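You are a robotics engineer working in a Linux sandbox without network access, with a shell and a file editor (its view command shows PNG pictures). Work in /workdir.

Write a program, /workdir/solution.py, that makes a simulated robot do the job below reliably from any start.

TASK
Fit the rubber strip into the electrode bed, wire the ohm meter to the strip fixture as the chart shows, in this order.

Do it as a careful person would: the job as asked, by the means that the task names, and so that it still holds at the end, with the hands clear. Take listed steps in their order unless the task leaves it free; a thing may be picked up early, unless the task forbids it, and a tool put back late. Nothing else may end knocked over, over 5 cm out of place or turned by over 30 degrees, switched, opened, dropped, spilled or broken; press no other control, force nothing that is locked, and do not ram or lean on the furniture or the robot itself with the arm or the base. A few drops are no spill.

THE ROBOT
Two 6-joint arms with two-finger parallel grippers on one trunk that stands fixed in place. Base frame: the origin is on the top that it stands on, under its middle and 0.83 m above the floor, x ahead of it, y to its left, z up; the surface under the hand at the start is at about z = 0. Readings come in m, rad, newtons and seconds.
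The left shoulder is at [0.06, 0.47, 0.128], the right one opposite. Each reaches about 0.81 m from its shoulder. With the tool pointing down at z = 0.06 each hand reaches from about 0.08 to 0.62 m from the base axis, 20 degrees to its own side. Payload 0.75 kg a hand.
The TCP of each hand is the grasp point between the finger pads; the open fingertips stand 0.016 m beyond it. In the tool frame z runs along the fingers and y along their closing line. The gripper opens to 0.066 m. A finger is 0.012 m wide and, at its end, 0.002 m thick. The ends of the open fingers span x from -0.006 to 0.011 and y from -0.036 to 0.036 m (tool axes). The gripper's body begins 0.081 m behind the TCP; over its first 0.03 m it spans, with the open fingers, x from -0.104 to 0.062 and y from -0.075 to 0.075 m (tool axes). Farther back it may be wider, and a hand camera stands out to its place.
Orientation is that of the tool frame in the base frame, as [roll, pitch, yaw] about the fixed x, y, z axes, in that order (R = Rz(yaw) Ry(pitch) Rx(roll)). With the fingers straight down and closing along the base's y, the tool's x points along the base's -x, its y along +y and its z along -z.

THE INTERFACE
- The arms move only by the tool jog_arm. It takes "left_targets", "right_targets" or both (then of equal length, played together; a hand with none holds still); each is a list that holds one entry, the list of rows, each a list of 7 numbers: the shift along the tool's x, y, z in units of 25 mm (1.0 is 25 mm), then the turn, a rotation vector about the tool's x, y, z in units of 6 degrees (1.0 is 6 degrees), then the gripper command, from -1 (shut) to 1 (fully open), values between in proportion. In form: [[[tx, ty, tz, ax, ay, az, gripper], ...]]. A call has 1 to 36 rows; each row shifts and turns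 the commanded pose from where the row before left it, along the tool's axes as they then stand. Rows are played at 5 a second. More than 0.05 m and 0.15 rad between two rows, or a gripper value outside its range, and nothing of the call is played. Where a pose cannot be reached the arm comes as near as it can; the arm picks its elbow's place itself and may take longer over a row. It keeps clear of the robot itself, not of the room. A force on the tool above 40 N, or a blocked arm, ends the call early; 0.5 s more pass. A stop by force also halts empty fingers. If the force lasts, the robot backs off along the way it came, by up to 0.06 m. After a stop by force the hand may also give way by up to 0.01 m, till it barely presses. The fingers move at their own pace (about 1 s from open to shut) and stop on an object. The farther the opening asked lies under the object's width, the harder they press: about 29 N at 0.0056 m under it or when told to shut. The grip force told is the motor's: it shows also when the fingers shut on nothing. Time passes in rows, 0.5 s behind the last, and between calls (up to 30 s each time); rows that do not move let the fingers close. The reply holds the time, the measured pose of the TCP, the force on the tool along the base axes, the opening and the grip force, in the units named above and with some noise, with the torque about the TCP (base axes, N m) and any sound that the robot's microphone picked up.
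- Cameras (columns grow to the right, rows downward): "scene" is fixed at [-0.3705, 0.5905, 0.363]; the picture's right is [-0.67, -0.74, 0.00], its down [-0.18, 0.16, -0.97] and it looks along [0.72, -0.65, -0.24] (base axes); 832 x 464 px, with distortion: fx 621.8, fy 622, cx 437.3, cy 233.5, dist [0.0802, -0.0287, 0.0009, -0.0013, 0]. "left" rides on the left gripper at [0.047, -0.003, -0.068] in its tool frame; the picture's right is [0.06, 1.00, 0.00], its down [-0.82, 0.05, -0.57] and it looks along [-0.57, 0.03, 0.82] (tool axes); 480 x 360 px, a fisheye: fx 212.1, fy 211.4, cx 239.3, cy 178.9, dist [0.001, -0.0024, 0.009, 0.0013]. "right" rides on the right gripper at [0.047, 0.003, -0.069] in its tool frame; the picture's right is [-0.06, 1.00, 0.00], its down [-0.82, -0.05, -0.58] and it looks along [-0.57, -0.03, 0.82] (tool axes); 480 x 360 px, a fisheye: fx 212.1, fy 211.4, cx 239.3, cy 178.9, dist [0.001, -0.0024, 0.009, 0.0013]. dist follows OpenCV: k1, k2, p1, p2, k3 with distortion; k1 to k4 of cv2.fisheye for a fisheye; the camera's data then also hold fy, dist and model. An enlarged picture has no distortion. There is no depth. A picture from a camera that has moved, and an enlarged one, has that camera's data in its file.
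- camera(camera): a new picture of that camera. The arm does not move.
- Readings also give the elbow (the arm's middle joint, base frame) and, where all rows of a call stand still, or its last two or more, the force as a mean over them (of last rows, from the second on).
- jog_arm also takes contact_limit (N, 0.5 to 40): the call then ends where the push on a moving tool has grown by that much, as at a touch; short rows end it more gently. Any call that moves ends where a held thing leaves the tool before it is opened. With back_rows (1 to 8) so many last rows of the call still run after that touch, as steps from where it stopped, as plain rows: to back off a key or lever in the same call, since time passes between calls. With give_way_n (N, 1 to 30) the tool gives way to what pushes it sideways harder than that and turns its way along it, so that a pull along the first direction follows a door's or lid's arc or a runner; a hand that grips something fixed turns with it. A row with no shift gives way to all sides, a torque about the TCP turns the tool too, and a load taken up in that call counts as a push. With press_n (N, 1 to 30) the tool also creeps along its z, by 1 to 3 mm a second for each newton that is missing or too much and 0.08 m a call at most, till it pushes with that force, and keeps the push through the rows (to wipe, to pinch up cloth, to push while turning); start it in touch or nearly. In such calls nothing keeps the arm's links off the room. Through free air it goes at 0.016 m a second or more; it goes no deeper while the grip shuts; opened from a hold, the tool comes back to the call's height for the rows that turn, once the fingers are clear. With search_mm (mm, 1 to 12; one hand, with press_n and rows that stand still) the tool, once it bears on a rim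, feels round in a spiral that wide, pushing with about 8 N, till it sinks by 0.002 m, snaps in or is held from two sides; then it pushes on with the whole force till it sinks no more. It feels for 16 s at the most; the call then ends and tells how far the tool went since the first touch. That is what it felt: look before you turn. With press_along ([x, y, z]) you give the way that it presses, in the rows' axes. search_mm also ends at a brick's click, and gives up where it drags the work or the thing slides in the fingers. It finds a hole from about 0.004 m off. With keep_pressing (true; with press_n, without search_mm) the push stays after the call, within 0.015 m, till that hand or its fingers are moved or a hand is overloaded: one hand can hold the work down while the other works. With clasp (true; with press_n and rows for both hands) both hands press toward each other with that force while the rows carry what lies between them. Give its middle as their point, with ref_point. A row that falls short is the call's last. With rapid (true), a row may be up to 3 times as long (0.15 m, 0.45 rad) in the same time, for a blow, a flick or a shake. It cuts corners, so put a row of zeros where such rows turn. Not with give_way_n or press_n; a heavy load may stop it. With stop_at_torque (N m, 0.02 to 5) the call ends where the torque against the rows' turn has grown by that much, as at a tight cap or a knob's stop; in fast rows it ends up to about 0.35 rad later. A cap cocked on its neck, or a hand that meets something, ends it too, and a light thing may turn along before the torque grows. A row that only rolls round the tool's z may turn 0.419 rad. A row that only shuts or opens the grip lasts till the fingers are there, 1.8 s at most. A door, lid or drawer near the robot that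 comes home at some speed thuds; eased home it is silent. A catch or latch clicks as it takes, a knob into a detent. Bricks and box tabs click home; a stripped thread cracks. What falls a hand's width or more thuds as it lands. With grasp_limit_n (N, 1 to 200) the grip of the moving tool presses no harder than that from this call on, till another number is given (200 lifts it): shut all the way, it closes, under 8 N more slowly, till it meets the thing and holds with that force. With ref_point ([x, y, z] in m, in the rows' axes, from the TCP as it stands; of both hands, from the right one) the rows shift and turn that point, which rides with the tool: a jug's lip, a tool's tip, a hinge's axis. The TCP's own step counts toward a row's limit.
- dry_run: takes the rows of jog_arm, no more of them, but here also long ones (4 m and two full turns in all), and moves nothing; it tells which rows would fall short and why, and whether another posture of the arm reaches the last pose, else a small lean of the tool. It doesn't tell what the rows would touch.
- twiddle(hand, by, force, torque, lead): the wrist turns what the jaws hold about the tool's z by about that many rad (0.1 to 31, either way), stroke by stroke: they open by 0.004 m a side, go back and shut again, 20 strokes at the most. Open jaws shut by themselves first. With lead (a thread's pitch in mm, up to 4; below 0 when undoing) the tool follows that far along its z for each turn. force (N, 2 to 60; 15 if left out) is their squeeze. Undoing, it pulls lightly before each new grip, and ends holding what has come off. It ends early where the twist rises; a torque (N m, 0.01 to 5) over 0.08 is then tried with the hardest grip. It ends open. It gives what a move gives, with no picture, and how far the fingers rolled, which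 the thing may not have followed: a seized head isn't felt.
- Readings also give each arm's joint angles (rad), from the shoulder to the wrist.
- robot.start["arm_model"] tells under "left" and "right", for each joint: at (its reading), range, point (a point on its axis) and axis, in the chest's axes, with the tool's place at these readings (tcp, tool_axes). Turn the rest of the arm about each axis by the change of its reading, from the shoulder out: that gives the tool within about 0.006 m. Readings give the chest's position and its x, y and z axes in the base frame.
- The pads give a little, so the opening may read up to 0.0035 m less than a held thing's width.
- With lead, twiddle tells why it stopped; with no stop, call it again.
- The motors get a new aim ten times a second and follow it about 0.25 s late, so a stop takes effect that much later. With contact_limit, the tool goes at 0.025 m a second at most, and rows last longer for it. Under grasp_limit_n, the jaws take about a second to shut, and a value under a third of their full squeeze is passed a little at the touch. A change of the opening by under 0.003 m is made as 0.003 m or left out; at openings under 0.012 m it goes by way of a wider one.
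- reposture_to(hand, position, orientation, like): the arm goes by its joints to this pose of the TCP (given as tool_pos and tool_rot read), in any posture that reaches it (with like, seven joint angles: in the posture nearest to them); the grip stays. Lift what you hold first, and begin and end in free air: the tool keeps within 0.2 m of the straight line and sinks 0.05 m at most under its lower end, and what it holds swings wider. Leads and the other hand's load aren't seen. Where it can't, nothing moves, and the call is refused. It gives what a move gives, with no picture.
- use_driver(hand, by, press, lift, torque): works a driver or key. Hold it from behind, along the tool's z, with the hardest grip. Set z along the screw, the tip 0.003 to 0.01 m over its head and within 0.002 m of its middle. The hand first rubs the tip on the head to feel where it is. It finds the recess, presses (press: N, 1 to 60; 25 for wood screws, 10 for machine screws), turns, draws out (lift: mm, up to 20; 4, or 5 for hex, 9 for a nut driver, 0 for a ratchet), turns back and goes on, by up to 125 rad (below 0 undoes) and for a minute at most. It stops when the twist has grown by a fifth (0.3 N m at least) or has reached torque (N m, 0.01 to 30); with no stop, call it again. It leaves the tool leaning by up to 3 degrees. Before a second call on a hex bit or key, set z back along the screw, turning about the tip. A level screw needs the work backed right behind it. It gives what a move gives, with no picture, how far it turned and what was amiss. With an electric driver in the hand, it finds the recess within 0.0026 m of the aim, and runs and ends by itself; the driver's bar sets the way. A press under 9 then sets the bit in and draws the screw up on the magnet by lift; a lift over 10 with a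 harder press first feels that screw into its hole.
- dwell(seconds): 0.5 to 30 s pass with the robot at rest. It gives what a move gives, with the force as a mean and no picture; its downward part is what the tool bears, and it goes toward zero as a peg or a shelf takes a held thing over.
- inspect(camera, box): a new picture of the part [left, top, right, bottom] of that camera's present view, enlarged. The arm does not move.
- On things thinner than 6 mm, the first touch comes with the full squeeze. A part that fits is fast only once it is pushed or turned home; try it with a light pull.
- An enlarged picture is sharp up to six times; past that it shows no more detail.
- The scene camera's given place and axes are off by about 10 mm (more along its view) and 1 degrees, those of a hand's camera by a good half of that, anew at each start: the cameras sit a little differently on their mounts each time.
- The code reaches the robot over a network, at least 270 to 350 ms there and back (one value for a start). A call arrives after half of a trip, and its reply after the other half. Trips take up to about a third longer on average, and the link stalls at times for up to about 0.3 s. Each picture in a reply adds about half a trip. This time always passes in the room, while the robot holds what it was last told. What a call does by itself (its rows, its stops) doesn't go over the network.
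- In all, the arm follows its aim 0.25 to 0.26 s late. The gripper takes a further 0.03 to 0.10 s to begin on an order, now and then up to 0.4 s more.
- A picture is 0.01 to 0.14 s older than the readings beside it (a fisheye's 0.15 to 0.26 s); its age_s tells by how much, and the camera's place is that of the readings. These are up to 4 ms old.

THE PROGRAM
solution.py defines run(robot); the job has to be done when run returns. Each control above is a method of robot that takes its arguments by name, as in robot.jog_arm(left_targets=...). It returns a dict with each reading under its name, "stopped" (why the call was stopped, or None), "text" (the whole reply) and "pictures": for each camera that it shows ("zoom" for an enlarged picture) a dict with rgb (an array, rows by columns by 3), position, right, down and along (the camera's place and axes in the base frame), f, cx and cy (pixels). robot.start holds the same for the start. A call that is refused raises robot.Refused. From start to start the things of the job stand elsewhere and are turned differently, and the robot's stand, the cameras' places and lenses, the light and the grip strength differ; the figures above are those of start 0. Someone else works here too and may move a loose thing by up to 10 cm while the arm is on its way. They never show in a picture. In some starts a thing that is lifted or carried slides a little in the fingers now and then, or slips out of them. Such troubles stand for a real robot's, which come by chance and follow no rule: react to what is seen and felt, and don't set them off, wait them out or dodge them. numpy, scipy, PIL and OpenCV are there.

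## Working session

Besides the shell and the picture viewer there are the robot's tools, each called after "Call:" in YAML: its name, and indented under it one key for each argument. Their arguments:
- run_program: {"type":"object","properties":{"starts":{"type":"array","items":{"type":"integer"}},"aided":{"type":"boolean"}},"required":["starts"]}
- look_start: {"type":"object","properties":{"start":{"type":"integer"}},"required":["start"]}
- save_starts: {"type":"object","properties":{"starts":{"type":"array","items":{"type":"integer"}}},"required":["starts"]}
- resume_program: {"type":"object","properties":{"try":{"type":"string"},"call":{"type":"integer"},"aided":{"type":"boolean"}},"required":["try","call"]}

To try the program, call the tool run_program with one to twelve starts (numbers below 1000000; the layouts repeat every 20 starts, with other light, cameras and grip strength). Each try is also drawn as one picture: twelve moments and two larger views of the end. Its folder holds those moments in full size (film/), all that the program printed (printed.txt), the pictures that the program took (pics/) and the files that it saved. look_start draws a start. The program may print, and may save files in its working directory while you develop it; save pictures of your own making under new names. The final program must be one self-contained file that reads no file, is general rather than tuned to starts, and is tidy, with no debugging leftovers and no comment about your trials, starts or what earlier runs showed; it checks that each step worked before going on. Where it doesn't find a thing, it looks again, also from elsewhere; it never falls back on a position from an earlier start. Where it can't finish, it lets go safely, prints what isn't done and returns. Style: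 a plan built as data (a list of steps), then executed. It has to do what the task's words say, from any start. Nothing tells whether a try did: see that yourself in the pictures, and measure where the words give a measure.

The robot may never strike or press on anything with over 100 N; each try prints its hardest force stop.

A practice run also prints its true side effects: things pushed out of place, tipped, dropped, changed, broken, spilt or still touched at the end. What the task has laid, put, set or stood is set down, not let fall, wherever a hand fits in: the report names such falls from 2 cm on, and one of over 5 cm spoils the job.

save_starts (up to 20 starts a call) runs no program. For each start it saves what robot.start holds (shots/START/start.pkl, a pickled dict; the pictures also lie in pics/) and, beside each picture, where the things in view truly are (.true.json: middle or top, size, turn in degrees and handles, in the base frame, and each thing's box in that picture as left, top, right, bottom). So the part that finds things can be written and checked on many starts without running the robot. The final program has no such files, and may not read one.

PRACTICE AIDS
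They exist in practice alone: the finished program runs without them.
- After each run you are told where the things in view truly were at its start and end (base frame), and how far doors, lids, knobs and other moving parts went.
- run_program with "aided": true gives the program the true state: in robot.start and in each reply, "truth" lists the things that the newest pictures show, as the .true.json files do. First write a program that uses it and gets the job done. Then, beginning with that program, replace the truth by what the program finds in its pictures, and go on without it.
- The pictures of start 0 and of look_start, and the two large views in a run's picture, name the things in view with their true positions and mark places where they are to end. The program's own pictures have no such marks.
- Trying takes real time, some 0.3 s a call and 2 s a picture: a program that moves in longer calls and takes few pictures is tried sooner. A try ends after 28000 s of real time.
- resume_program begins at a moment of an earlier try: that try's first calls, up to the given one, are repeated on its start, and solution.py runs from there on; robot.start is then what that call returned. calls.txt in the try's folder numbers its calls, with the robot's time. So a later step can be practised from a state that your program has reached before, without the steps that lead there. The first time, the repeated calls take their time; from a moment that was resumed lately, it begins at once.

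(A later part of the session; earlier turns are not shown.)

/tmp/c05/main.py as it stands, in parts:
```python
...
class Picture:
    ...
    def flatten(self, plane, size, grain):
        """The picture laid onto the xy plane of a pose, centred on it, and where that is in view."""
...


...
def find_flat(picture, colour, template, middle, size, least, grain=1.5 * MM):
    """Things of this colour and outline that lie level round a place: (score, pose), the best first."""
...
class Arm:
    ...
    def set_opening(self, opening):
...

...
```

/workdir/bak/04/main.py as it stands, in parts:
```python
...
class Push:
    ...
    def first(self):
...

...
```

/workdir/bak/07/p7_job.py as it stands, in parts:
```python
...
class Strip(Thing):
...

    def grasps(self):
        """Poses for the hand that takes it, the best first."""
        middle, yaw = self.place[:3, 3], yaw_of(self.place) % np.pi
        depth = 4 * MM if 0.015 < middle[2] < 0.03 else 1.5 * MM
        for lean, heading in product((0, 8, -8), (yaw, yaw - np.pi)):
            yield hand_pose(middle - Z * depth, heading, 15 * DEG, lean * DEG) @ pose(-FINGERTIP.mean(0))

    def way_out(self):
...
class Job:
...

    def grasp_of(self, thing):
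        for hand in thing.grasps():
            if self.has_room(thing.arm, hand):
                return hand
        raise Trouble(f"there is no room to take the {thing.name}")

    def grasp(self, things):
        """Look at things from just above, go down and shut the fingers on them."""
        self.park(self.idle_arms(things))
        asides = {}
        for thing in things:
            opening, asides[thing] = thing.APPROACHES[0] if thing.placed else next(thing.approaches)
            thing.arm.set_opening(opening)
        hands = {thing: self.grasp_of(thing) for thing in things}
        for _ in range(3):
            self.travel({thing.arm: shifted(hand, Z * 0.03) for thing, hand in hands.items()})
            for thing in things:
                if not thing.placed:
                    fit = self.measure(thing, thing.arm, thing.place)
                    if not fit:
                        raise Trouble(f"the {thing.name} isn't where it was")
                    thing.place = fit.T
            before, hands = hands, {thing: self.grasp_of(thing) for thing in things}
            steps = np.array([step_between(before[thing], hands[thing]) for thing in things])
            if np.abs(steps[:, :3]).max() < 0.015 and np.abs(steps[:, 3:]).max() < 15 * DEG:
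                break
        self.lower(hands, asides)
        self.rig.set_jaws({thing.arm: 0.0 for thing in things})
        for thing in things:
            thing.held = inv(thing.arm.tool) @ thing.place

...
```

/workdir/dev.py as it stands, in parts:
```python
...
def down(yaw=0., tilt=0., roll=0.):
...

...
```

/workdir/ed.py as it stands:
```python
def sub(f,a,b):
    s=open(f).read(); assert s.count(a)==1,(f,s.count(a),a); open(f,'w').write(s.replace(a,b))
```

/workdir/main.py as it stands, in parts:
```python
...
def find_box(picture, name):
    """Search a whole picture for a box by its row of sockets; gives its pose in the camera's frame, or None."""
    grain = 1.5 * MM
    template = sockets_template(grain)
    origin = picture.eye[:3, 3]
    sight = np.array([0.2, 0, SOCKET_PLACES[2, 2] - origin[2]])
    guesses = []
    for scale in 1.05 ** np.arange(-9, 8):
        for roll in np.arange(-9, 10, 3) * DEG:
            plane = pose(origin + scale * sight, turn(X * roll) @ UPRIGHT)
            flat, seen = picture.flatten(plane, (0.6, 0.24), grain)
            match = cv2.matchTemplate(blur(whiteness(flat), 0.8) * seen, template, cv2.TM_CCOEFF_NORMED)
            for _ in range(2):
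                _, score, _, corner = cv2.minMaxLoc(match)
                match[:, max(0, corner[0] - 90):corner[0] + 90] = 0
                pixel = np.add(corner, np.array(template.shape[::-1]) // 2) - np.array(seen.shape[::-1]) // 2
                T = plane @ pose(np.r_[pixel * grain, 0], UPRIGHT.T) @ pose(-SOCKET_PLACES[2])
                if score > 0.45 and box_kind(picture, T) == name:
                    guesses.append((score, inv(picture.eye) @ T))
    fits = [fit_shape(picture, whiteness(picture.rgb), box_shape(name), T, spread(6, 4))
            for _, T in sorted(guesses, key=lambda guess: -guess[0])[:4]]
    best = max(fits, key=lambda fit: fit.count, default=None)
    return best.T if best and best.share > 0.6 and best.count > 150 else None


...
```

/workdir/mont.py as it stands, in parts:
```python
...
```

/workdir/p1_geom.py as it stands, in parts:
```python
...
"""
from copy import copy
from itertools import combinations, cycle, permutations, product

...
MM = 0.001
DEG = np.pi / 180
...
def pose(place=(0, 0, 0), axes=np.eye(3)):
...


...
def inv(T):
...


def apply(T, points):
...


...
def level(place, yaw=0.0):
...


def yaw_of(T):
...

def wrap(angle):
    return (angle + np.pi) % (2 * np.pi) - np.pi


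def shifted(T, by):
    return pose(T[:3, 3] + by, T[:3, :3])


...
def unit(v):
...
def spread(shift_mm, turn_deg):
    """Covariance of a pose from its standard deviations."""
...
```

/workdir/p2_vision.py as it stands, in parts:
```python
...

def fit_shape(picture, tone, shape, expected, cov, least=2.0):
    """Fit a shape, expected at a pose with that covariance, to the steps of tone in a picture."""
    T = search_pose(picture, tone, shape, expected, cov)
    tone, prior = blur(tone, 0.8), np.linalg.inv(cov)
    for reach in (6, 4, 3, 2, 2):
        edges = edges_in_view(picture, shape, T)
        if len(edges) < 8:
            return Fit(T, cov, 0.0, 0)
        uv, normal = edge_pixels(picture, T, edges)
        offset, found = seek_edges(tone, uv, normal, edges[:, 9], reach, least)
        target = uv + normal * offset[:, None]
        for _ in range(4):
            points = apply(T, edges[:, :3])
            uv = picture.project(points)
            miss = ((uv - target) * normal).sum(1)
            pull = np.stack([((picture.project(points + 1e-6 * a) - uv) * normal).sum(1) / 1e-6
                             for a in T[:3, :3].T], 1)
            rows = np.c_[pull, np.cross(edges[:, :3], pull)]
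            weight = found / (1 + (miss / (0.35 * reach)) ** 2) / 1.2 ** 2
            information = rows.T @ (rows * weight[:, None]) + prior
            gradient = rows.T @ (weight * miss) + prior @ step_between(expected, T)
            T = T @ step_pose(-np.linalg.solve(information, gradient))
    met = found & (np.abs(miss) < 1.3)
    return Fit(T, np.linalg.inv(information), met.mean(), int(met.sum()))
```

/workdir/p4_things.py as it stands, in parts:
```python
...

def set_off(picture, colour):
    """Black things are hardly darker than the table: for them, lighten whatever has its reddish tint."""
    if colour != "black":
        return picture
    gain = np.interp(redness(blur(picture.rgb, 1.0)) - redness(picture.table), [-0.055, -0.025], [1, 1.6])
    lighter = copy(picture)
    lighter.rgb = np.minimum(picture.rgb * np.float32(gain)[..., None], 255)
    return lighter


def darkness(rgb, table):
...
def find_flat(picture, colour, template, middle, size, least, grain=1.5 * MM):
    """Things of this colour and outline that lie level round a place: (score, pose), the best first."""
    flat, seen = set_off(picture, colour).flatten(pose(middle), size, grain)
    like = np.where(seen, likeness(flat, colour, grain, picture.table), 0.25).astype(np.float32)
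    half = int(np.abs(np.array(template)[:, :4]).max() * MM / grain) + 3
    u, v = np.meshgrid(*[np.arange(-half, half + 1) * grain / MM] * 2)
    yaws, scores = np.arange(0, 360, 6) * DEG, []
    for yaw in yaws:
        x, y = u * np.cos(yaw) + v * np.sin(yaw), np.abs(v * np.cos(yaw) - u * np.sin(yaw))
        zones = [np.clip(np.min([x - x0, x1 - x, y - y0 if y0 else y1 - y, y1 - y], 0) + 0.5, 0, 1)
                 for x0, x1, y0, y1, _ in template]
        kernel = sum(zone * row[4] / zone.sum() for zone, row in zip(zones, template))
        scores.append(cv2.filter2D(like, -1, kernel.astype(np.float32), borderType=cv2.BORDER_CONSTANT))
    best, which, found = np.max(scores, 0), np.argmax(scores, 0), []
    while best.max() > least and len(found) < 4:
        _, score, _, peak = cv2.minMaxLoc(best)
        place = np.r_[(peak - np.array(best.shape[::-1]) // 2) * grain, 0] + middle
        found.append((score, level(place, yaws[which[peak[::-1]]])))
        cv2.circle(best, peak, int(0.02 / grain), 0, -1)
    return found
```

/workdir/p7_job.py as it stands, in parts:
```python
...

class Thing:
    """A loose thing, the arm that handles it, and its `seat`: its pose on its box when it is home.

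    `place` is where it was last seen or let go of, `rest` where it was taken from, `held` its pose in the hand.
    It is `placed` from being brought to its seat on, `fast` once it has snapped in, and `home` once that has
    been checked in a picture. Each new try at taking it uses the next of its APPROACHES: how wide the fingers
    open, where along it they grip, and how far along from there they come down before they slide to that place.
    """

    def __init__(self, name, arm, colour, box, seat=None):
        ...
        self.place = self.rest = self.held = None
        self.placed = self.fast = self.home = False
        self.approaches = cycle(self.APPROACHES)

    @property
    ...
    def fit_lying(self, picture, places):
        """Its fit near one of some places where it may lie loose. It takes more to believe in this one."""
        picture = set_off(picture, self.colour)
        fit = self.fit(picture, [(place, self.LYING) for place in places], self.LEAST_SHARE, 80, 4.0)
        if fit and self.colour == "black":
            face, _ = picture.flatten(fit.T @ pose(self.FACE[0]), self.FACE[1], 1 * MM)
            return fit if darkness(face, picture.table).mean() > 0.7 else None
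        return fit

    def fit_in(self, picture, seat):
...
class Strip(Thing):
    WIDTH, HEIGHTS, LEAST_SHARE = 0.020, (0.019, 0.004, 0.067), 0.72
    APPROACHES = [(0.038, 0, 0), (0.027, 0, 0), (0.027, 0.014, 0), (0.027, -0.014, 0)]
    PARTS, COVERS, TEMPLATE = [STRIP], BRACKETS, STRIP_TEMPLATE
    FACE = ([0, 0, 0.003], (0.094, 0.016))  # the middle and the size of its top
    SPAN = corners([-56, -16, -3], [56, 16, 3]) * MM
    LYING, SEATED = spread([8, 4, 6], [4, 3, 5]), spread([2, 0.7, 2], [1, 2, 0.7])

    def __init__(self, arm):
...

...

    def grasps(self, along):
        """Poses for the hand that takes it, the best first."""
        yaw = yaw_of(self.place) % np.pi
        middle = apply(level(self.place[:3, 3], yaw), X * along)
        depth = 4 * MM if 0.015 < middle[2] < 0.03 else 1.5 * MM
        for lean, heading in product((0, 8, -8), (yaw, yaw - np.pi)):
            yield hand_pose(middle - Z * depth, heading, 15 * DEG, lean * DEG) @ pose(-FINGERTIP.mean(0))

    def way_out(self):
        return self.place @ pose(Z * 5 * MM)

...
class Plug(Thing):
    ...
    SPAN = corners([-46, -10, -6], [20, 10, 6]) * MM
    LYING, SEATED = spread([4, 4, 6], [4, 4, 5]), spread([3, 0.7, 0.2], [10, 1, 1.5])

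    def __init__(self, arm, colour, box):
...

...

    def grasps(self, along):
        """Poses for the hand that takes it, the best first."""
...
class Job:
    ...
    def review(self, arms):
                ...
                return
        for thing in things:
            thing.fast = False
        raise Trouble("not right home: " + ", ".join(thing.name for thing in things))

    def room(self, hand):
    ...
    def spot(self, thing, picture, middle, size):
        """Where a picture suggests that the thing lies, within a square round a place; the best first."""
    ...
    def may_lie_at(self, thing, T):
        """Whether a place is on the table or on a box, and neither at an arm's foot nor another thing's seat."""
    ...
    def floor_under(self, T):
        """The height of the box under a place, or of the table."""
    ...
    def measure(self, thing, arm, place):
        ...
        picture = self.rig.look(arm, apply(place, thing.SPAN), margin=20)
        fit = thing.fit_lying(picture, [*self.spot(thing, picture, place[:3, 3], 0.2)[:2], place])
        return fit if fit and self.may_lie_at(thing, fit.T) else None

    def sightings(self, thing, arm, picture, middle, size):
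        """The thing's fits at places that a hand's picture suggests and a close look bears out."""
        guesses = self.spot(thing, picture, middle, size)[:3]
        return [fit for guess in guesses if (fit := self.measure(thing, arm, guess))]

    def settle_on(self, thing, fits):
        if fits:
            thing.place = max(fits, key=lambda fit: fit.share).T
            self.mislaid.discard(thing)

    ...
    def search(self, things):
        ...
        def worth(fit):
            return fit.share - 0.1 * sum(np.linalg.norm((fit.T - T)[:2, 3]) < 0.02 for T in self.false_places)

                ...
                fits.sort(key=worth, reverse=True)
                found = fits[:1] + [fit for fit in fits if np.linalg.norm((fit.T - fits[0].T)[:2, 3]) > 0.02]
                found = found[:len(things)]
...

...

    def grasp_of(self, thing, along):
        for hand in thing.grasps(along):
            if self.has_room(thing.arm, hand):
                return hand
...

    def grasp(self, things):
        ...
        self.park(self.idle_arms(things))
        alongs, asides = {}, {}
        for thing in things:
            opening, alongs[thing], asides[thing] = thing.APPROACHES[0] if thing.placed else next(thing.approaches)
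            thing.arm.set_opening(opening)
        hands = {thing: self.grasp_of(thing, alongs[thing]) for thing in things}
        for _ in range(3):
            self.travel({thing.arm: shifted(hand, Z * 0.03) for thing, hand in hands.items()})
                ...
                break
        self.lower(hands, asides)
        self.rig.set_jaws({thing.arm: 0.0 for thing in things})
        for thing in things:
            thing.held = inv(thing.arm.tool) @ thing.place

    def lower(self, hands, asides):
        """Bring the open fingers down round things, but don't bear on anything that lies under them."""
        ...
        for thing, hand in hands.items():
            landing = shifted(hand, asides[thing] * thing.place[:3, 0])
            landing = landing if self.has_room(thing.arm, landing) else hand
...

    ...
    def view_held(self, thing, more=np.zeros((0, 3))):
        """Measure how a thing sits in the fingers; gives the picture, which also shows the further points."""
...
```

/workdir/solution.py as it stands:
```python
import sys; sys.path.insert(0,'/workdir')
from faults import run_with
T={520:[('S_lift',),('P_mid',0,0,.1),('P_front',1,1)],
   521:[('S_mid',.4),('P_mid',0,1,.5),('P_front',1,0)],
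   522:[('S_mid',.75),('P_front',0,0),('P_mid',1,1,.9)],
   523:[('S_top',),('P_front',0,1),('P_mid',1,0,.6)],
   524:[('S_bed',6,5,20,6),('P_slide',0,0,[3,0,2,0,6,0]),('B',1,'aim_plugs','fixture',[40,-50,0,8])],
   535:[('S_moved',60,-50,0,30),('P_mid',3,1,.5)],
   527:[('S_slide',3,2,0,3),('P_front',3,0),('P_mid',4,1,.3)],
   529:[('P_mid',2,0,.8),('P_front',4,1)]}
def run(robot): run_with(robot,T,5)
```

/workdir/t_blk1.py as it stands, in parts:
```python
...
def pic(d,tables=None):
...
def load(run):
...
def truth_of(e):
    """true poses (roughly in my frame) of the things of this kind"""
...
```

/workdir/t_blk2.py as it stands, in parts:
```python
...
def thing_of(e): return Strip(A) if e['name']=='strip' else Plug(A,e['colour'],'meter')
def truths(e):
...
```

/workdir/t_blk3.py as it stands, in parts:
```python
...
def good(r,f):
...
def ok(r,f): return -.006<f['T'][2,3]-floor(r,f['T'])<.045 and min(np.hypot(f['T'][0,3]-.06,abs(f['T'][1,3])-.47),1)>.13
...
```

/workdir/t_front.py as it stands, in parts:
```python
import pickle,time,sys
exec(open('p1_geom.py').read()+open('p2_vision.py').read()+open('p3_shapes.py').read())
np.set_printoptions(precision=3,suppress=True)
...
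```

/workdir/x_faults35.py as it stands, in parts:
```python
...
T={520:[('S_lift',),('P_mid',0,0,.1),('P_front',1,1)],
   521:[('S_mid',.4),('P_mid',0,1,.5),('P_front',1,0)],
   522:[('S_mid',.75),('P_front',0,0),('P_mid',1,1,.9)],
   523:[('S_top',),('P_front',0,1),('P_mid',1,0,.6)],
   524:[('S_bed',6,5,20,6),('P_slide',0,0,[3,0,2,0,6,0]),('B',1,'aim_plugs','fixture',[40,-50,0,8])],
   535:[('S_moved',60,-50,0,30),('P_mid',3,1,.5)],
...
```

```bash
cd /workdir && python3 - <<'EOF'
from ed import sub
f='p4_things.py'
sub(f,'''def set_off(picture, colour):
    """Black things are hardly darker than the table: for them, lighten whatever has its reddish tint."""
    if colour != "black":
        return picture
''','''def versions_of(picture, colour):
    """The picture itself. Black things may be no darker than the table: for them also one with its tint lightened."""
    if colour != "black":
        return [picture]
''')
sub(f,'''    return lighter
''','''    return [picture, lighter]
''')
sub(f,'set_off(picture, colour).flatten(','picture.flatten(')
f='p1_geom.py'
sub(f,'from itertools import combinations, cycle, permutations, product','from itertools import combinations, permutations, product')
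sub(f,'''def wrap(angle):
    return (angle + np.pi) % (2 * np.pi) - np.pi
''','''def wrap(angle, period=2 * np.pi):
    return (angle + period / 2) % period - period / 2
''')
f='p7_job.py'
sub(f,'''    been checked in a picture. Each new try at taking it uses the next of its APPROACHES: how wide the fingers
    open, where along it they grip, and how far along from there they come down before they slide to that place.
''','''    been checked in a picture. After each of its `failed_grasps` the next of its APPROACHES is used: how wide the
    fingers open, where along it they grip, and how far along from there they come down before they slide to it.
''')
sub(f,'''        self.approaches = cycle(self.APPROACHES)
''','''        self.failed_grasps = 0

    @property
    def approach(self):
        return self.APPROACHES[0 if self.placed else self.failed_grasps % len(self.APPROACHES)]
''')
sub(f,'''        picture = set_off(picture, self.colour)
        fit = self.fit(picture, [(place, self.LYING) for place in places], self.LEAST_SHARE, 80, 4.0)
        if fit and self.colour == "black":
            face, _ = picture.flatten(fit.T @ pose(self.FACE[0]), self.FACE[1], 1 * MM)
            return fit if darkness(face, picture.table).mean() > 0.7 else None
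        return fit
''','''        for cov in self.LYING:
            if fit := self.fit(picture, [(place, cov) for place in places], self.LEAST_SHARE, 80, 4.0):
                face, _ = picture.flatten(fit.T @ pose(self.FACE[0]), self.FACE[1], 1 * MM)
                return fit if self.colour != "black" or darkness(face, picture.table).mean() > 0.7 else None
        return None

    def note_grip(self):
        self.held = inv(self.arm.tool) @ self.place
''')
sub(f,'''    WIDTH, HEIGHTS, LEAST_SHARE = 0.020, (0.019, 0.004, 0.067), 0.72
    APPROACHES = [(0.038, 0, 0), (0.027, 0, 0), (0.027, 0.014, 0), (0.027, -0.014, 0)]
''','''    WIDTH, HEIGHTS, LEAST_SHARE = 0.020, (0.019, 0.004, 0.067), 0.75
    APPROACHES = [(0.038, 0, 0), (0.030, 0, 0), (0.030, 0.011, 0), (0.030, -0.011, 0)]
''')
sub(f,'''    LYING, SEATED = spread([8, 4, 6], [4, 3, 5]), spread([2, 0.7, 2], [1, 2, 0.7])
''','''    LYING, SEATED = [spread([8, 4, 6], [4, 3, 5])], spread([2, 0.7, 2], [1, 2, 0.7])
''')
sub(f,'''    def grasps(self, along):
        """Poses for the hand that takes it, the best first."""
        yaw = yaw_of(self.place) % np.pi
        middle = apply(level(self.place[:3, 3], yaw), X * along)
''','''    def grasps(self):
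        """Poses for the hand that takes it, the best first."""
        yaw = yaw_of(self.place) % np.pi
        middle = apply(level(self.place[:3, 3], yaw), X * self.approach.along)
''')
sub(f,'''    LYING, SEATED = spread([4, 4, 6], [4, 4, 5]), spread([3, 0.7, 0.2], [10, 1, 1.5])
''','''    LYING = [spread([4, 4, 6], [4, 4, 5]), spread([4, 4, 6], [25, 10, 5])]  # flat, or else rolled and propped up
    SEATED = spread([3, 0.7, 0.2], [10, 1, 1.5])
''')
sub(f,'''    def grasps(self, along):
        """Poses for the hand that takes it, the best first."""
        middle, yaw = apply(self.place, X * along), yaw_of(self.place)
        choices = product([0] if self.placed else np.arange(-20, 21, 4), np.arange(-20, 21, 5))
        for skew, lean in sorted(choices, key=lambda choice: np.abs(choice).sum()):
''','''    def grasps(self):
        """Poses for the hand that takes it, the best first."""
        middle, yaw = apply(self.place, X * self.approach.along), yaw_of(self.place)
        roll = wrap(np.arctan2(*self.place[2, 1:3]) / DEG, 90)
        choices = product([0] if self.placed else np.arange(-20, 21, 4), np.arange(-20, 21, 5))
        for skew, lean in sorted(choices, key=lambda choice: np.abs(np.subtract(choice, [0, roll / 2])).sum()):
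''')
sub(f,'''    def way_out(self):
        """Drawn back,''','''    def note_grip(self):
        """The pads turn its sides flat to them."""
        held = inv(self.arm.tool) @ self.place
        ahead, middle = unit(held[:3, 0] * [1, 0, 1]), apply(held, X * self.approach.along)
        self.held = pose(middle, np.array([ahead, Y, np.cross(ahead, Y)]).T) @ pose(-X * self.approach.along)
        self.place = self.carried

    def way_out(self):
        """Drawn back,''')
sub(f,'''        fit = thing.fit_lying(picture, [*self.spot(thing, picture, place[:3, 3], 0.2)[:2], place])
        return fit if fit and self.may_lie_at(thing, fit.T) else None
''','''        fits = [thing.fit_lying(version, [*self.spot(thing, version, place[:3, 3], 0.2)[:2], place])
                for version in versions_of(picture, thing.colour)]
        return best_of([fit for fit in fits if fit and self.may_lie_at(thing, fit.T)])
''')
sub(f,'''        guesses = self.spot(thing, picture, middle, size)[:3]
''','''        guesses = []
        for version in versions_of(picture, thing.colour):
            guesses += [T for T in self.spot(thing, version, middle, size)[:3]
                        if all(apart(T, other) > 0.01 for other in guesses)]
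''')
sub(f,'''            thing.place = max(fits, key=lambda fit: fit.share).T
''','''            thing.place = best_of(fits).T
''')
sub(f,'''sum(np.linalg.norm((fit.T - T)[:2, 3]) < 0.02 for T in self.false_places)''','''sum(apart(fit.T, T) < 0.02 for T in self.false_places)''')
sub(f,'''if np.linalg.norm((fit.T - fits[0].T)[:2, 3]) > 0.02]''','''if apart(fit.T, fits[0].T) > 0.02]''')
sub(f,'''self.floor_under(T) < 0.035 \\''','''self.floor_under(T) < 0.045 \\''')
sub(f,'''    def grasp_of(self, thing, along):
        for hand in thing.grasps(along):
''','''    def grasp_of(self, thing):
        for hand in thing.grasps():
''')
sub(f,'''        alongs, asides = {}, {}
        for thing in things:
            opening, alongs[thing], asides[thing] = thing.APPROACHES[0] if thing.placed else next(thing.approaches)
            thing.arm.set_opening(opening)
        hands = {thing: self.grasp_of(thing, alongs[thing]) for thing in things}
''','''        for thing in things:
            thing.arm.set_opening(thing.approach.opening)
        hands = {thing: self.grasp_of(thing) for thing in things}
''')
sub(f,'''{thing: self.grasp_of(thing, alongs[thing]) for thing in things}''','''{thing: self.grasp_of(thing) for thing in things}''')
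sub(f,'''        self.lower(hands, asides)
''','''        self.lower(hands)
''')
sub(f,'''            thing.held = inv(thing.arm.tool) @ thing.place

    def lower(self, hands, asides):''','''            thing.note_grip()

    def lower(self, hands):''')
sub(f,'asides[thing] * thing.place[:3, 0]','thing.approach.aside * thing.place[:3, 0]')
EOF
grep -n "def take" -A 20 p7_job.py; grep -n "def lower" -A 30 p7_job.py | grep -n raise
```

```text
276:    def take_stock(self):
277-        self.rig.note(self.rig.robot.dwell(seconds=1.0))
278-        for thing in self.in_hand():
279-            if not thing.gripped:
280-                thing.place, thing.held = thing.carried, None
281-        shut = [arm for arm in self.idle_arms(self.in_hand()) if arm.opening < 0.02]
282-        if shut:
283-            self.rig.set_jaws(dict.fromkeys(shut, 0.026))
284-
285-    def idle_arms(self, things):
286-        return [arm for arm in self.rig.arms if all(thing.arm is not arm for thing in things)]
287-
288-    # ---- the boxes
289-
290-    def find_boxes(self):
291-        rig = self.rig
292-        for x, y, z in self.BOX_LOOKOUTS:
293-            if not self.lost:
294-                break
295-            for arm in rig.arms:
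296-                arm.set_opening(FULL_OPENING)
--
583:    def take(self, things):
584-        """Pick up these things, or one of them where both hands can't work at once."""
585-        if self.mislaid.intersection(things):
586-            self.mislaid.update(things)
587-            self.search(things)
588-        things = [thing for thing in things if thing not in self.mislaid]
589-        if np.ptp([thing.place[1, 3] for thing in things]) < 0.2:
590-            things = things[:1]
591-        self.grasp(things)
592-        routes = {}
593-        for thing in things:
594-            thing.rest, out = thing.place, thing.hand_for(thing.way_out())
595-            out = out if self.has_room(thing.arm, out) else thing.arm.tool
596-            routes[thing.arm] = [out, shifted(out, Z * 0.02)]
597-        self.rig.move(routes, pace=0.012)
598-        for thing in things:
599-            self.view_held(thing)
600-
601-    def check_grip(self, thing):
602-        if not thing.gripped:
603-            raise Trouble(f"the {thing.name} isn't in the fingers")
21:576-                        raise Trouble(f"the fingers don't get down to the {thing.name}")
```

```bash
cd /workdir && python3 - <<'EOF'
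from ed import sub
f='p1_geom.py'
sub(f,'from copy import copy\n','from collections import namedtuple\nfrom copy import copy\n')
sub(f,'''def shifted(T, by):''','''def apart(A, B):
    """The distance between two poses as seen from above."""
    return np.linalg.norm((A - B)[:2, 3])


def shifted(T, by):''')
f='p2_vision.py'
sub(f,'''def fit_shape(''','''def best_of(fits):
    return max(fits, key=lambda fit: fit.share, default=None)


def fit_shape(''')
f='p7_job.py'
sub(f,'''

class Thing:''','''
# How wide the fingers open, where along a thing they grip, and how far aside of that they come down.
Approach = namedtuple("Approach", "opening along aside")


class Thing:''')
sub(f,'''    been checked in a picture. After each of its `failed_grasps` the next of its APPROACHES is used: how wide the
    fingers open, where along it they grip, and how far along from there they come down before they slide to it.
''','''    been checked in a picture. After each of its `vain_grasps` the next of its APPROACHES is used.
''')
sub(f,'''        self.failed_grasps = 0

    @property
    def approach(self):
        return self.APPROACHES[0 if self.placed else self.failed_grasps % len(self.APPROACHES)]
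''','''        self.approach, self.vain_grasps = None, 0
''')
sub(f,'''    def note_grip(self):
        self.held = inv(self.arm.tool) @ self.place
''','''    def prepare_grasp(self):
        self.approach = Approach(*self.APPROACHES[0 if self.placed else self.vain_grasps % len(self.APPROACHES)])
        self.arm.set_opening(self.approach.opening)

    def note_grip(self):
        self.held = inv(self.arm.tool) @ self.place
''')
sub(f,'''            thing.arm.set_opening(thing.approach.opening)
''','''            thing.prepare_grasp()
''')
sub(f,'''        self.lower(hands)
''','''        for thing in things:
            thing.vain_grasps += 1
        self.lower(hands)
''')
sub(f,'''        for thing in things:
            self.view_held(thing)

    def check_grip''','''        for thing in things:
            self.view_held(thing)
            thing.vain_grasps = 0

    def check_grip''')
EOF
./build.sh; python3 t_unused.py
cat > t_blk4.py <<'EOF'
"""new measure() on recorded close looks"""
from t_blk1 import *
from t_blk2 import thing_of,truths
from t_blk3 import good,ok
def measure(p,th,place,r):
    fits=[th.fit_lying(v,[*[T for _,T in find_flat(v,th.colour,th.TEMPLATE,place[:3,3],(.2,.2),.45)][:2],place]) for v in versions_of(p,th.colour)]
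    return [f if f and ok(r,dict(T=f.T)) else None for f in fits]
for run in sys.argv[1:]:
    first,tables,ev=load(run); s=run[-3:]; n={}
    for e in ev:
        if e['colour']!='black': continue
        th=thing_of(e); r=dict(strip=e['name']=='strip',truth=truths(e) if e['op']=='measure' or e['truth'] else None,boxes=e['boxes']); p=pic(e['pic'],tables)
        key=e['op'],e['name']; n[key]=n.get(key,0)+1
        if n[key]>(1 if e['op']=='spot' else 4) or (run[:3]=='035' and e['call']>140): continue
        if e['op']=='spot':
            if not r['truth']:
                m=[x for x in ev if x['op']=='measure' and x['name']==e['name'] and x['res']]
                r['truth']=truths(m[-1]) if m else None
            s+=' ['
            for v in versions_of(p,'black'):
                g=[k for k,(sc,T) in enumerate(find_flat(v,'black',th.TEMPLATE,e['middle'],(e['size'],)*2,.45)) if good(r,dict(T=T))]
                s+=str(g[0]) if g else '-'
            s+=']'
        else:
            fits=measure(p,th,e['place'],r)
            s+=' '+e['name'][0]+'/'.join('%.2f%s'%(f.share,'' if good(r,dict(T=f.T)) else '!') if f else '-' for f in fits)
    print(s,flush=True)
EOF
export OMP_NUM_THREADS=1 OPENBLAS_NUM_THREADS=1; time (ls blk | grep -v ^033 | sed 's/.pkl//' | timeout 560 xargs -P2 -n1 python3 t_blk4.py 2>&1)
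```

```text
unused def run
undefined set()
long [] lines 1757
Traceback (most recent call last):
  File "/workdir/t_blk4.py", line 3, in <module>
    from t_blk2 import thing_of,truths
  File "/workdir/t_blk2.py", line 16, in <module>
    new_like,so=M.likeness,M.set_off
                           ^^^^^^^^^
AttributeError: module 'main' has no attribute 'set_off'
Traceback (most recent call last):
  File "/workdir/t_blk4.py", line 3, in <module>
    from t_blk2 import thing_of,truths
  File "/workdir/t_blk2.py", line 16, in <module>
    new_like,so=M.likeness,M.set_off
                           ^^^^^^^^^
AttributeError: module 'main' has no attribute 'set_off'
Traceback (most recent call last):
  File "/workdir/t_blk4.py", line 3, in <module>
    from t_blk2 import thing_of,truths
  File "/workdir/t_blk2.py", line 16, in <module>
    new_like,so=M.likeness,M.set_off
                           ^^^^^^^^^
AttributeError: module 'main' has no attribute 'set_off'
Traceback (most recent call last):
  File "/workdir/t_blk4.py", line 3, in <module>
    from t_blk2 import thing_of,truths
  File "/workdir/t_blk2.py", line 16, in <module>
    new_like,so=M.likeness,M.set_off
                           ^^^^^^^^^
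AttributeError: module 'main' has no attribute 'set_off'
Traceback (most recent call last):
  File "/workdir/t_blk4.py", line 3, in <module>
    from t_blk2 import thing_of,truths
  File "/workdir/t_blk2.py", line 16, in <module>
    new_like,so=M.likeness,M.set_off
                           ^^^^^^^^^
AttributeError: module 'main' has no attribute 'set_off'
Traceback (most recent call last):
  File "/workdir/t_blk4.py", line 3, in <module>
    from t_blk2 import thing_of,truths
  File "/workdir/t_blk2.py", line 16, in <module>
    new_like,so=M.likeness,M.set_off
                           ^^^^^^^^^
AttributeError: module 'main' has no attribute 'set_off'
Traceback (most recent call last):
  File "/workdir/t_blk4.py", line 3, in <module>
    from t_blk2 import thing_of,truths
  File "/workdir/t_blk2.py", line 16, in <module>
    new_like,so=M.likeness,M.set_off
                           ^^^^^^^^^
AttributeError: module 'main' has no attribute 'set_off'
Traceback (most recent call last):
  File "/workdir/t_blk4.py", line 3, in <module>
    from t_blk2 import thing_of,truths
  File "/workdir/t_blk2.py", line 16, in <module>
    new_like,so=M.likeness,M.set_off
                           ^^^^^^^^^
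AttributeError: module 'main' has no attribute 'set_off'
Traceback (most recent call last):
  File "/workdir/t_blk4.py", line 3, in <module>
    from t_blk2 import thing_of,truths
  File "/workdir/t_blk2.py", line 16, in <module>
    new_like,so=M.likeness,M.set_off
                           ^^^^^^^^^
AttributeError: module 'main' has no attribute 'set_off'
Traceback (most recent call last):
  File "/workdir/t_blk4.py", line 3, in <module>
    from t_blk2 import thing_of,truths
  File "/workdir/t_blk2.py", line 16, in <module>
    new_like,so=M.likeness,M.set_off
                           ^^^^^^^^^
AttributeError: module 'main' has no attribute 'set_off'
Traceback (most recent call last):
  File "/workdir/t_blk4.py", line 3, in <module>
    from t_blk2 import thing_of,truths
  File "/workdir/t_blk2.py", line 16, in <module>
    new_like,so=M.likeness,M.set_off
                           ^^^^^^^^^
AttributeError: module 'main' has no attribute 'set_off'
Traceback (most recent call last):
  File "/workdir/t_blk4.py", line 3, in <module>
    from t_blk2 import thing_of,truths
  File "/workdir/t_blk2.py", line 16, in <module>
    new_like,so=M.likeness,M.set_off
                           ^^^^^^^^^
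AttributeError: module 'main' has no attribute 'set_off'
Traceback (most recent call last):
  File "/workdir/t_blk4.py", line 3, in <module>
    from t_blk2 import thing_of,truths
  File "/workdir/t_blk2.py", line 16, in <module>
    new_like,so=M.likeness,M.set_off
                           ^^^^^^^^^
AttributeError: module 'main' has no attribute 'set_off'
Traceback (most recent call last):
  File "/workdir/t_blk4.py", line 3, in <module>
    from t_blk2 import thing_of,truths
  File "/workdir/t_blk2.py", line 16, in <module>
    new_like,so=M.likeness,M.set_off
                           ^^^^^^^^^
AttributeError: module 'main' has no attribute 'set_off'
Traceback (most recent call last):
  File "/workdir/t_blk4.py", line 3, in <module>
    from t_blk2 import thing_of,truths
  File "/workdir/t_blk2.py", line 16, in <module>
    new_like,so=M.likeness,M.set_off
                           ^^^^^^^^^
AttributeError: module 'main' has no attribute 'set_off'
Traceback (most recent call last):
  File "/workdir/t_blk4.py", line 3, in <module>
    from t_blk2 import thing_of,truths
  File "/workdir/t_blk2.py", line 16, in <module>
    new_like,so=M.likeness,M.set_off
                           ^^^^^^^^^
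AttributeError: module 'main' has no attribute 'set_off'
Traceback (most recent call last):
  File "/workdir/t_blk4.py", line 3, in <module>
    from t_blk2 import thing_of,truths
  File "/workdir/t_blk2.py", line 16, in <module>
    new_like,so=M.likeness,M.set_off
                           ^^^^^^^^^
AttributeError: module 'main' has no attribute 'set_off'
Traceback (most recent call last):
  File "/workdir/t_blk4.py", line 3, in <module>
    from t_blk2 import thing_of,truths
  File "/workdir/t_blk2.py", line 16, in <module>
    new_like,so=M.likeness,M.set_off
                           ^^^^^^^^^
AttributeError: module 'main' has no attribute 'set_off'
Traceback (most recent call last):
  File "/workdir/t_blk4.py", line 3, in <module>
    from t_blk2 import thing_of,truths
  File "/workdir/t_blk2.py", line 16, in <module>
    new_like,so=M.likeness,M.set_off
                           ^^^^^^^^^
AttributeError: module 'main' has no attribute 'set_off'
Traceback (most recent call last):
  File "/workdir/t_blk4.py", line 3, in <module>
    from t_blk2 import thing_of,truths
  File "/workdir/t_blk2.py", line 16, in <module>
    new_like,so=M.likeness,M.set_off
                           ^^^^^^^^^
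AttributeError: module 'main' has no attribute 'set_off'
Traceback (most recent call last):
  File "/workdir/t_blk4.py", line 3, in <module>
    from t_blk2 import thing_of,truths
  File "/workdir/t_blk2.py", line 16, in <module>
    new_like,so=M.likeness,M.set_off
                           ^^^^^^^^^
AttributeError: module 'main' has no attribute 'set_off'
Traceback (most recent call last):
  File "/workdir/t_blk4.py", line 3, in <module>
    from t_blk2 import thing_of,truths
  File "/workdir/t_blk2.py", line 16, in <module>
    new_like,so=M.likeness,M.set_off
                           ^^^^^^^^^
AttributeError: module 'main' has no attribute 'set_off'
Traceback (most recent call last):
  File "/workdir/t_blk4.py", line 3, in <module>
    from t_blk2 import thing_of,truths
  File "/workdir/t_blk2.py", line 16, in <module>
    new_like,so=M.likeness,M.set_off
                           ^^^^^^^^^
AttributeError: module 'main' has no attribute 'set_off'
Traceback (most recent call last):
  File "/workdir/t_blk4.py", line 3, in <module>
    from t_blk2 import thing_of,truths
  File "/workdir/t_blk2.py", line 16, in <module>
    new_like,so=M.likeness,M.set_off
                           ^^^^^^^^^
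AttributeError: module 'main' has no attribute 'set_off'
Traceback (most recent call last):
  File "/workdir/t_blk4.py", line 3, in <module>
    from t_blk2 import thing_of,truths
  File "/workdir/t_blk2.py", line 16, in <module>
    new_like,so=M.likeness,M.set_off
                           ^^^^^^^^^
AttributeError: module 'main' has no attribute 'set_off'
Traceback (most recent call last):
  File "/workdir/t_blk4.py", line 3, in <module>
    from t_blk2 import thing_of,truths
  File "/workdir/t_blk2.py", line 16, in <module>
    new_like,so=M.likeness,M.set_off
                           ^^^^^^^^^
AttributeError: module 'main' has no attribute 'set_off'
Traceback (most recent call last):
  File "/workdir/t_blk4.py", line 3, in <module>
    from t_blk2 import thing_of,truths
  File "/workdir/t_blk2.py", line 16, in <module>
    new_like,so=M.likeness,M.set_off
                           ^^^^^^^^^
AttributeError: module 'main' has no attribute 'set_off'
Traceback (most recent call last):
  File "/workdir/t_blk4.py", line 3, in <module>
    from t_blk2 import thing_of,truths
  File "/workdir/t_blk2.py", line 16, in <module>
    new_like,so=M.likeness,M.set_off
                           ^^^^^^^^^
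AttributeError: module 'main' has no attribute 'set_off'
real	0m7.898s
user	0m13.959s
sys	0m1.598s
```

```bash
cd /workdir && sed -i 's/^new_like,so=M.likeness,M.set_off/new_like,so=M.likeness,None/' t_blk2.py; export OMP_NUM_THREADS=1 OPENBLAS_NUM_THREADS=1; python3 t_blk4.py 035_start520 2>&1 | tail -5 && time (ls blk | grep -v -E "^033|520" | sed 's/.pkl//' | timeout 500 xargs -P2 -n1 python3 t_blk4.py 2>&1 | cut -c1-260 | head -30)
```

```text
520 [0-] s1.00/0.79! s1.00/- s-/- s-/-
203 [00] s1.00/1.00 s1.00/1.00 s0.90/0.99 [00] [00] b0.97/0.94 b1.00/0.93
207 [10] s0.81!/0.78! s1.00/1.00 s0.82!/- s0.99/1.00 [00] [00] b1.00/1.00 b0.99/0.99
209 [00] s1.00/1.00 s1.00/1.00 s0.90/0.97 [00] [00] b1.00/1.00 b1.00/1.00
211 [--] s1.00/0.93 s1.00/0.97 s0.96/0.99 [--] [--] b1.00/0.97 b0.99/0.96
213 [00] s1.00/1.00 s-/- s1.00/1.00 s0.99/1.00 [00] [00] b1.00/1.00 b1.00/1.00
214 [00] s1.00/1.00 s1.00/1.00 s0.91/0.99 [03] [00] b1.00/1.00 b1.00/0.91
216 [00] s1.00/1.00 s0.99/0.99 [00] [00] b1.00/1.00 b1.00/1.00
219 [00] s1.00/1.00 s1.00/1.00 s1.00/- s0.99/1.00 [00] [00] b0.96/0.93 b1.00/0.90
300 [0-] s1.00/0.98 s-/- s1.00/0.96 [00] [0-] b1.00/1.00 b1.00/0.98
301 [00] s1.00/1.00 s-/- s1.00/1.00 s1.00/1.00 [00] [00] b1.00/1.00 b1.00/1.00
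304 [0-] s1.00/0.98 s1.00/0.99 s0.97/- [00] [0-] b1.00/0.94 b1.00/0.98
302 [00] s1.00/1.00 s-/- s1.00/1.00 s0.91/0.96 [00] [0-] b1.00/1.00 b-/- b1.00/1.00 b-/- b1.00/1.00 b1.00/0.99
305 [0-] s1.00/1.00 s1.00/1.00 [00] [00] b1.00/1.00 b1.00/1.00
306 [00] s1.00/1.00 s-/- s-/- s0.99/1.00 [00] [00] b1.00/1.00 b1.00/1.00
308 [00] s1.00/1.00 s1.00/1.00 s-/- s0.93/1.00 [00] [00] b1.00/1.00 b0.99/0.99
310 [0-] s1.00/1.00 s1.00/1.00 s0.94/0.95 [00] [00] b1.00/1.00 b1.00/0.98
315 [00] s1.00/1.00 s1.00/1.00 s0.96/1.00 [00] [00] b1.00/1.00 b0.99/0.99
312 [0-] s1.00/0.84! s1.00/0.85! s1.00/0.86! s0.94/0.86 [00] [0-] b1.00/0.97 b-/- b1.00/1.00 b-/- b1.00/1.00 b1.00/0.99
317 [00] s1.00/1.00 s1.00/1.00 s0.94/0.98 [00] [00] b1.00/1.00 b1.00/0.99
318 [00] s1.00/1.00 s1.00/1.00 s0.99/1.00 [00] [00] b1.00/1.00 b1.00/1.00
521 [--] s1.00/1.00 s1.00/1.00 s1.00/1.00 s0.99/1.00
522 [00] s1.00/1.00 s1.00/1.00 s-/- s0.94/0.99 [00] b1.00/1.00 b1.00/1.00 b1.00/1.00 [00] b1.00/1.00 b1.00/1.00
524 [--] s1.00/0.83! s0.96/- s-/- s-/-
523 [00] s1.00/1.00 s1.00/1.00 s0.91/1.00 s0.83!/0.83! [0-] b-/- b1.00/- [00] b1.00/1.00 b1.00/1.00 b-/- b0.85/0.86 b-/-
527 [10] s1.00/1.00 s0.81!/0.81! s1.00/1.00 [00] b1.00/1.00 b1.00/1.00 b-/- [00] b1.00/1.00 b1.00/1.00 b1.00/1.00
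529 [0-] s1.00/0.78! s0.92/- s-/- s-/-
535 [00] s1.00/1.00 s1.00/- s1.00/1.00 s1.00/1.00
real	1m19.879s
user	2m25.869s
sys	0m9.334s
```

```bash
cd /workdir && python3 - <<'EOF'
from t_blk1 import *
from t_blk2 import thing_of
for run in ('030_start211','035_start521','035_start524'):
    first,tables,ev=load(run); print(run,tables)
    for e in [e for e in ev if e['op']=='spot' and e['colour']=='black'][:3 if '211' in run else 1]:
        th=thing_of(e); p=pic(e['pic'],tables)
        print(e['name'],[t[:3,3]*1000 for t in truth_of(e)],[(round(sc,2),(T[:3,3]*1000).round(),round(yaw_of(T)/DEG)) for sc,T in find_flat(p,'black',th.TEMPLATE,e['middle'],(e['size'],)*2,.45)][:2])
EOF
```

```text
030_start211 {'left': array([77.418, 70.852, 69.254], dtype=float32), 'right': array([82.215, 82.525, 85.29 ], dtype=float32)}
strip [array([ 329., -271.,   17.])] [(0.74, array([ 314., -272.,   19.]), 78), (0.46, array([ 309., -293.,   19.]), 78)]
black plug for FORCE - [array([207., 204.,  12.]), array([ 186., -274.,   12.])] [(0.86, array([194., 212.,  12.]), 90), (0.69, array([202., 173.,  12.]), -72)]
black plug for D [array([207., 204.,  12.]), array([ 186., -274.,   12.])] [(0.8, array([ 173., -291.,   12.]), -90), (0.62, array([ 167., -244.,   12.]), 108)]
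035_start521 {'left': array([76.517, 68.963, 69.   ], dtype=float32), 'right': array([75.   , 69.912, 70.375], dtype=float32)}
strip [array([ 322., -347.,   17.])] [(0.7, array([ 307., -352.,   19.]), 78), (0.49, array([ 180., -238.,   19.]), 174)]
035_start524 {'left': array([101.615,  94.781,  97.087], dtype=float32), 'right': array([92.567, 89.246, 89.317], dtype=float32)}
strip [array([ 410., -258.,   17.])] [(0.79, array([ 394., -261.,   19.]), 96), (0.5, array([ 396., -281.,   19.]), 96)]
```

```bash
cd /workdir && mkdir -p bak/09 && cp p[0-9]_*.py bak/09/ && cat rec_tail.txt && cat main.py rec_tail.txt > solution.py
```

```text
_run = run


def run(robot):
    import pickle

    class Rec:
        def __init__(s):
            s.start, s.Refused, s.f = robot.start, robot.Refused, open("calls.pkl", "wb")
            pickle.dump(("start", {}, robot.start), s.f)

        def __getattr__(s, n):
            def call(**k):
                r = getattr(robot, n)(**k)
                pickle.dump((n, k, r), s.f)
                s.f.flush()
                return r
            return call
    _run(Rec())
```

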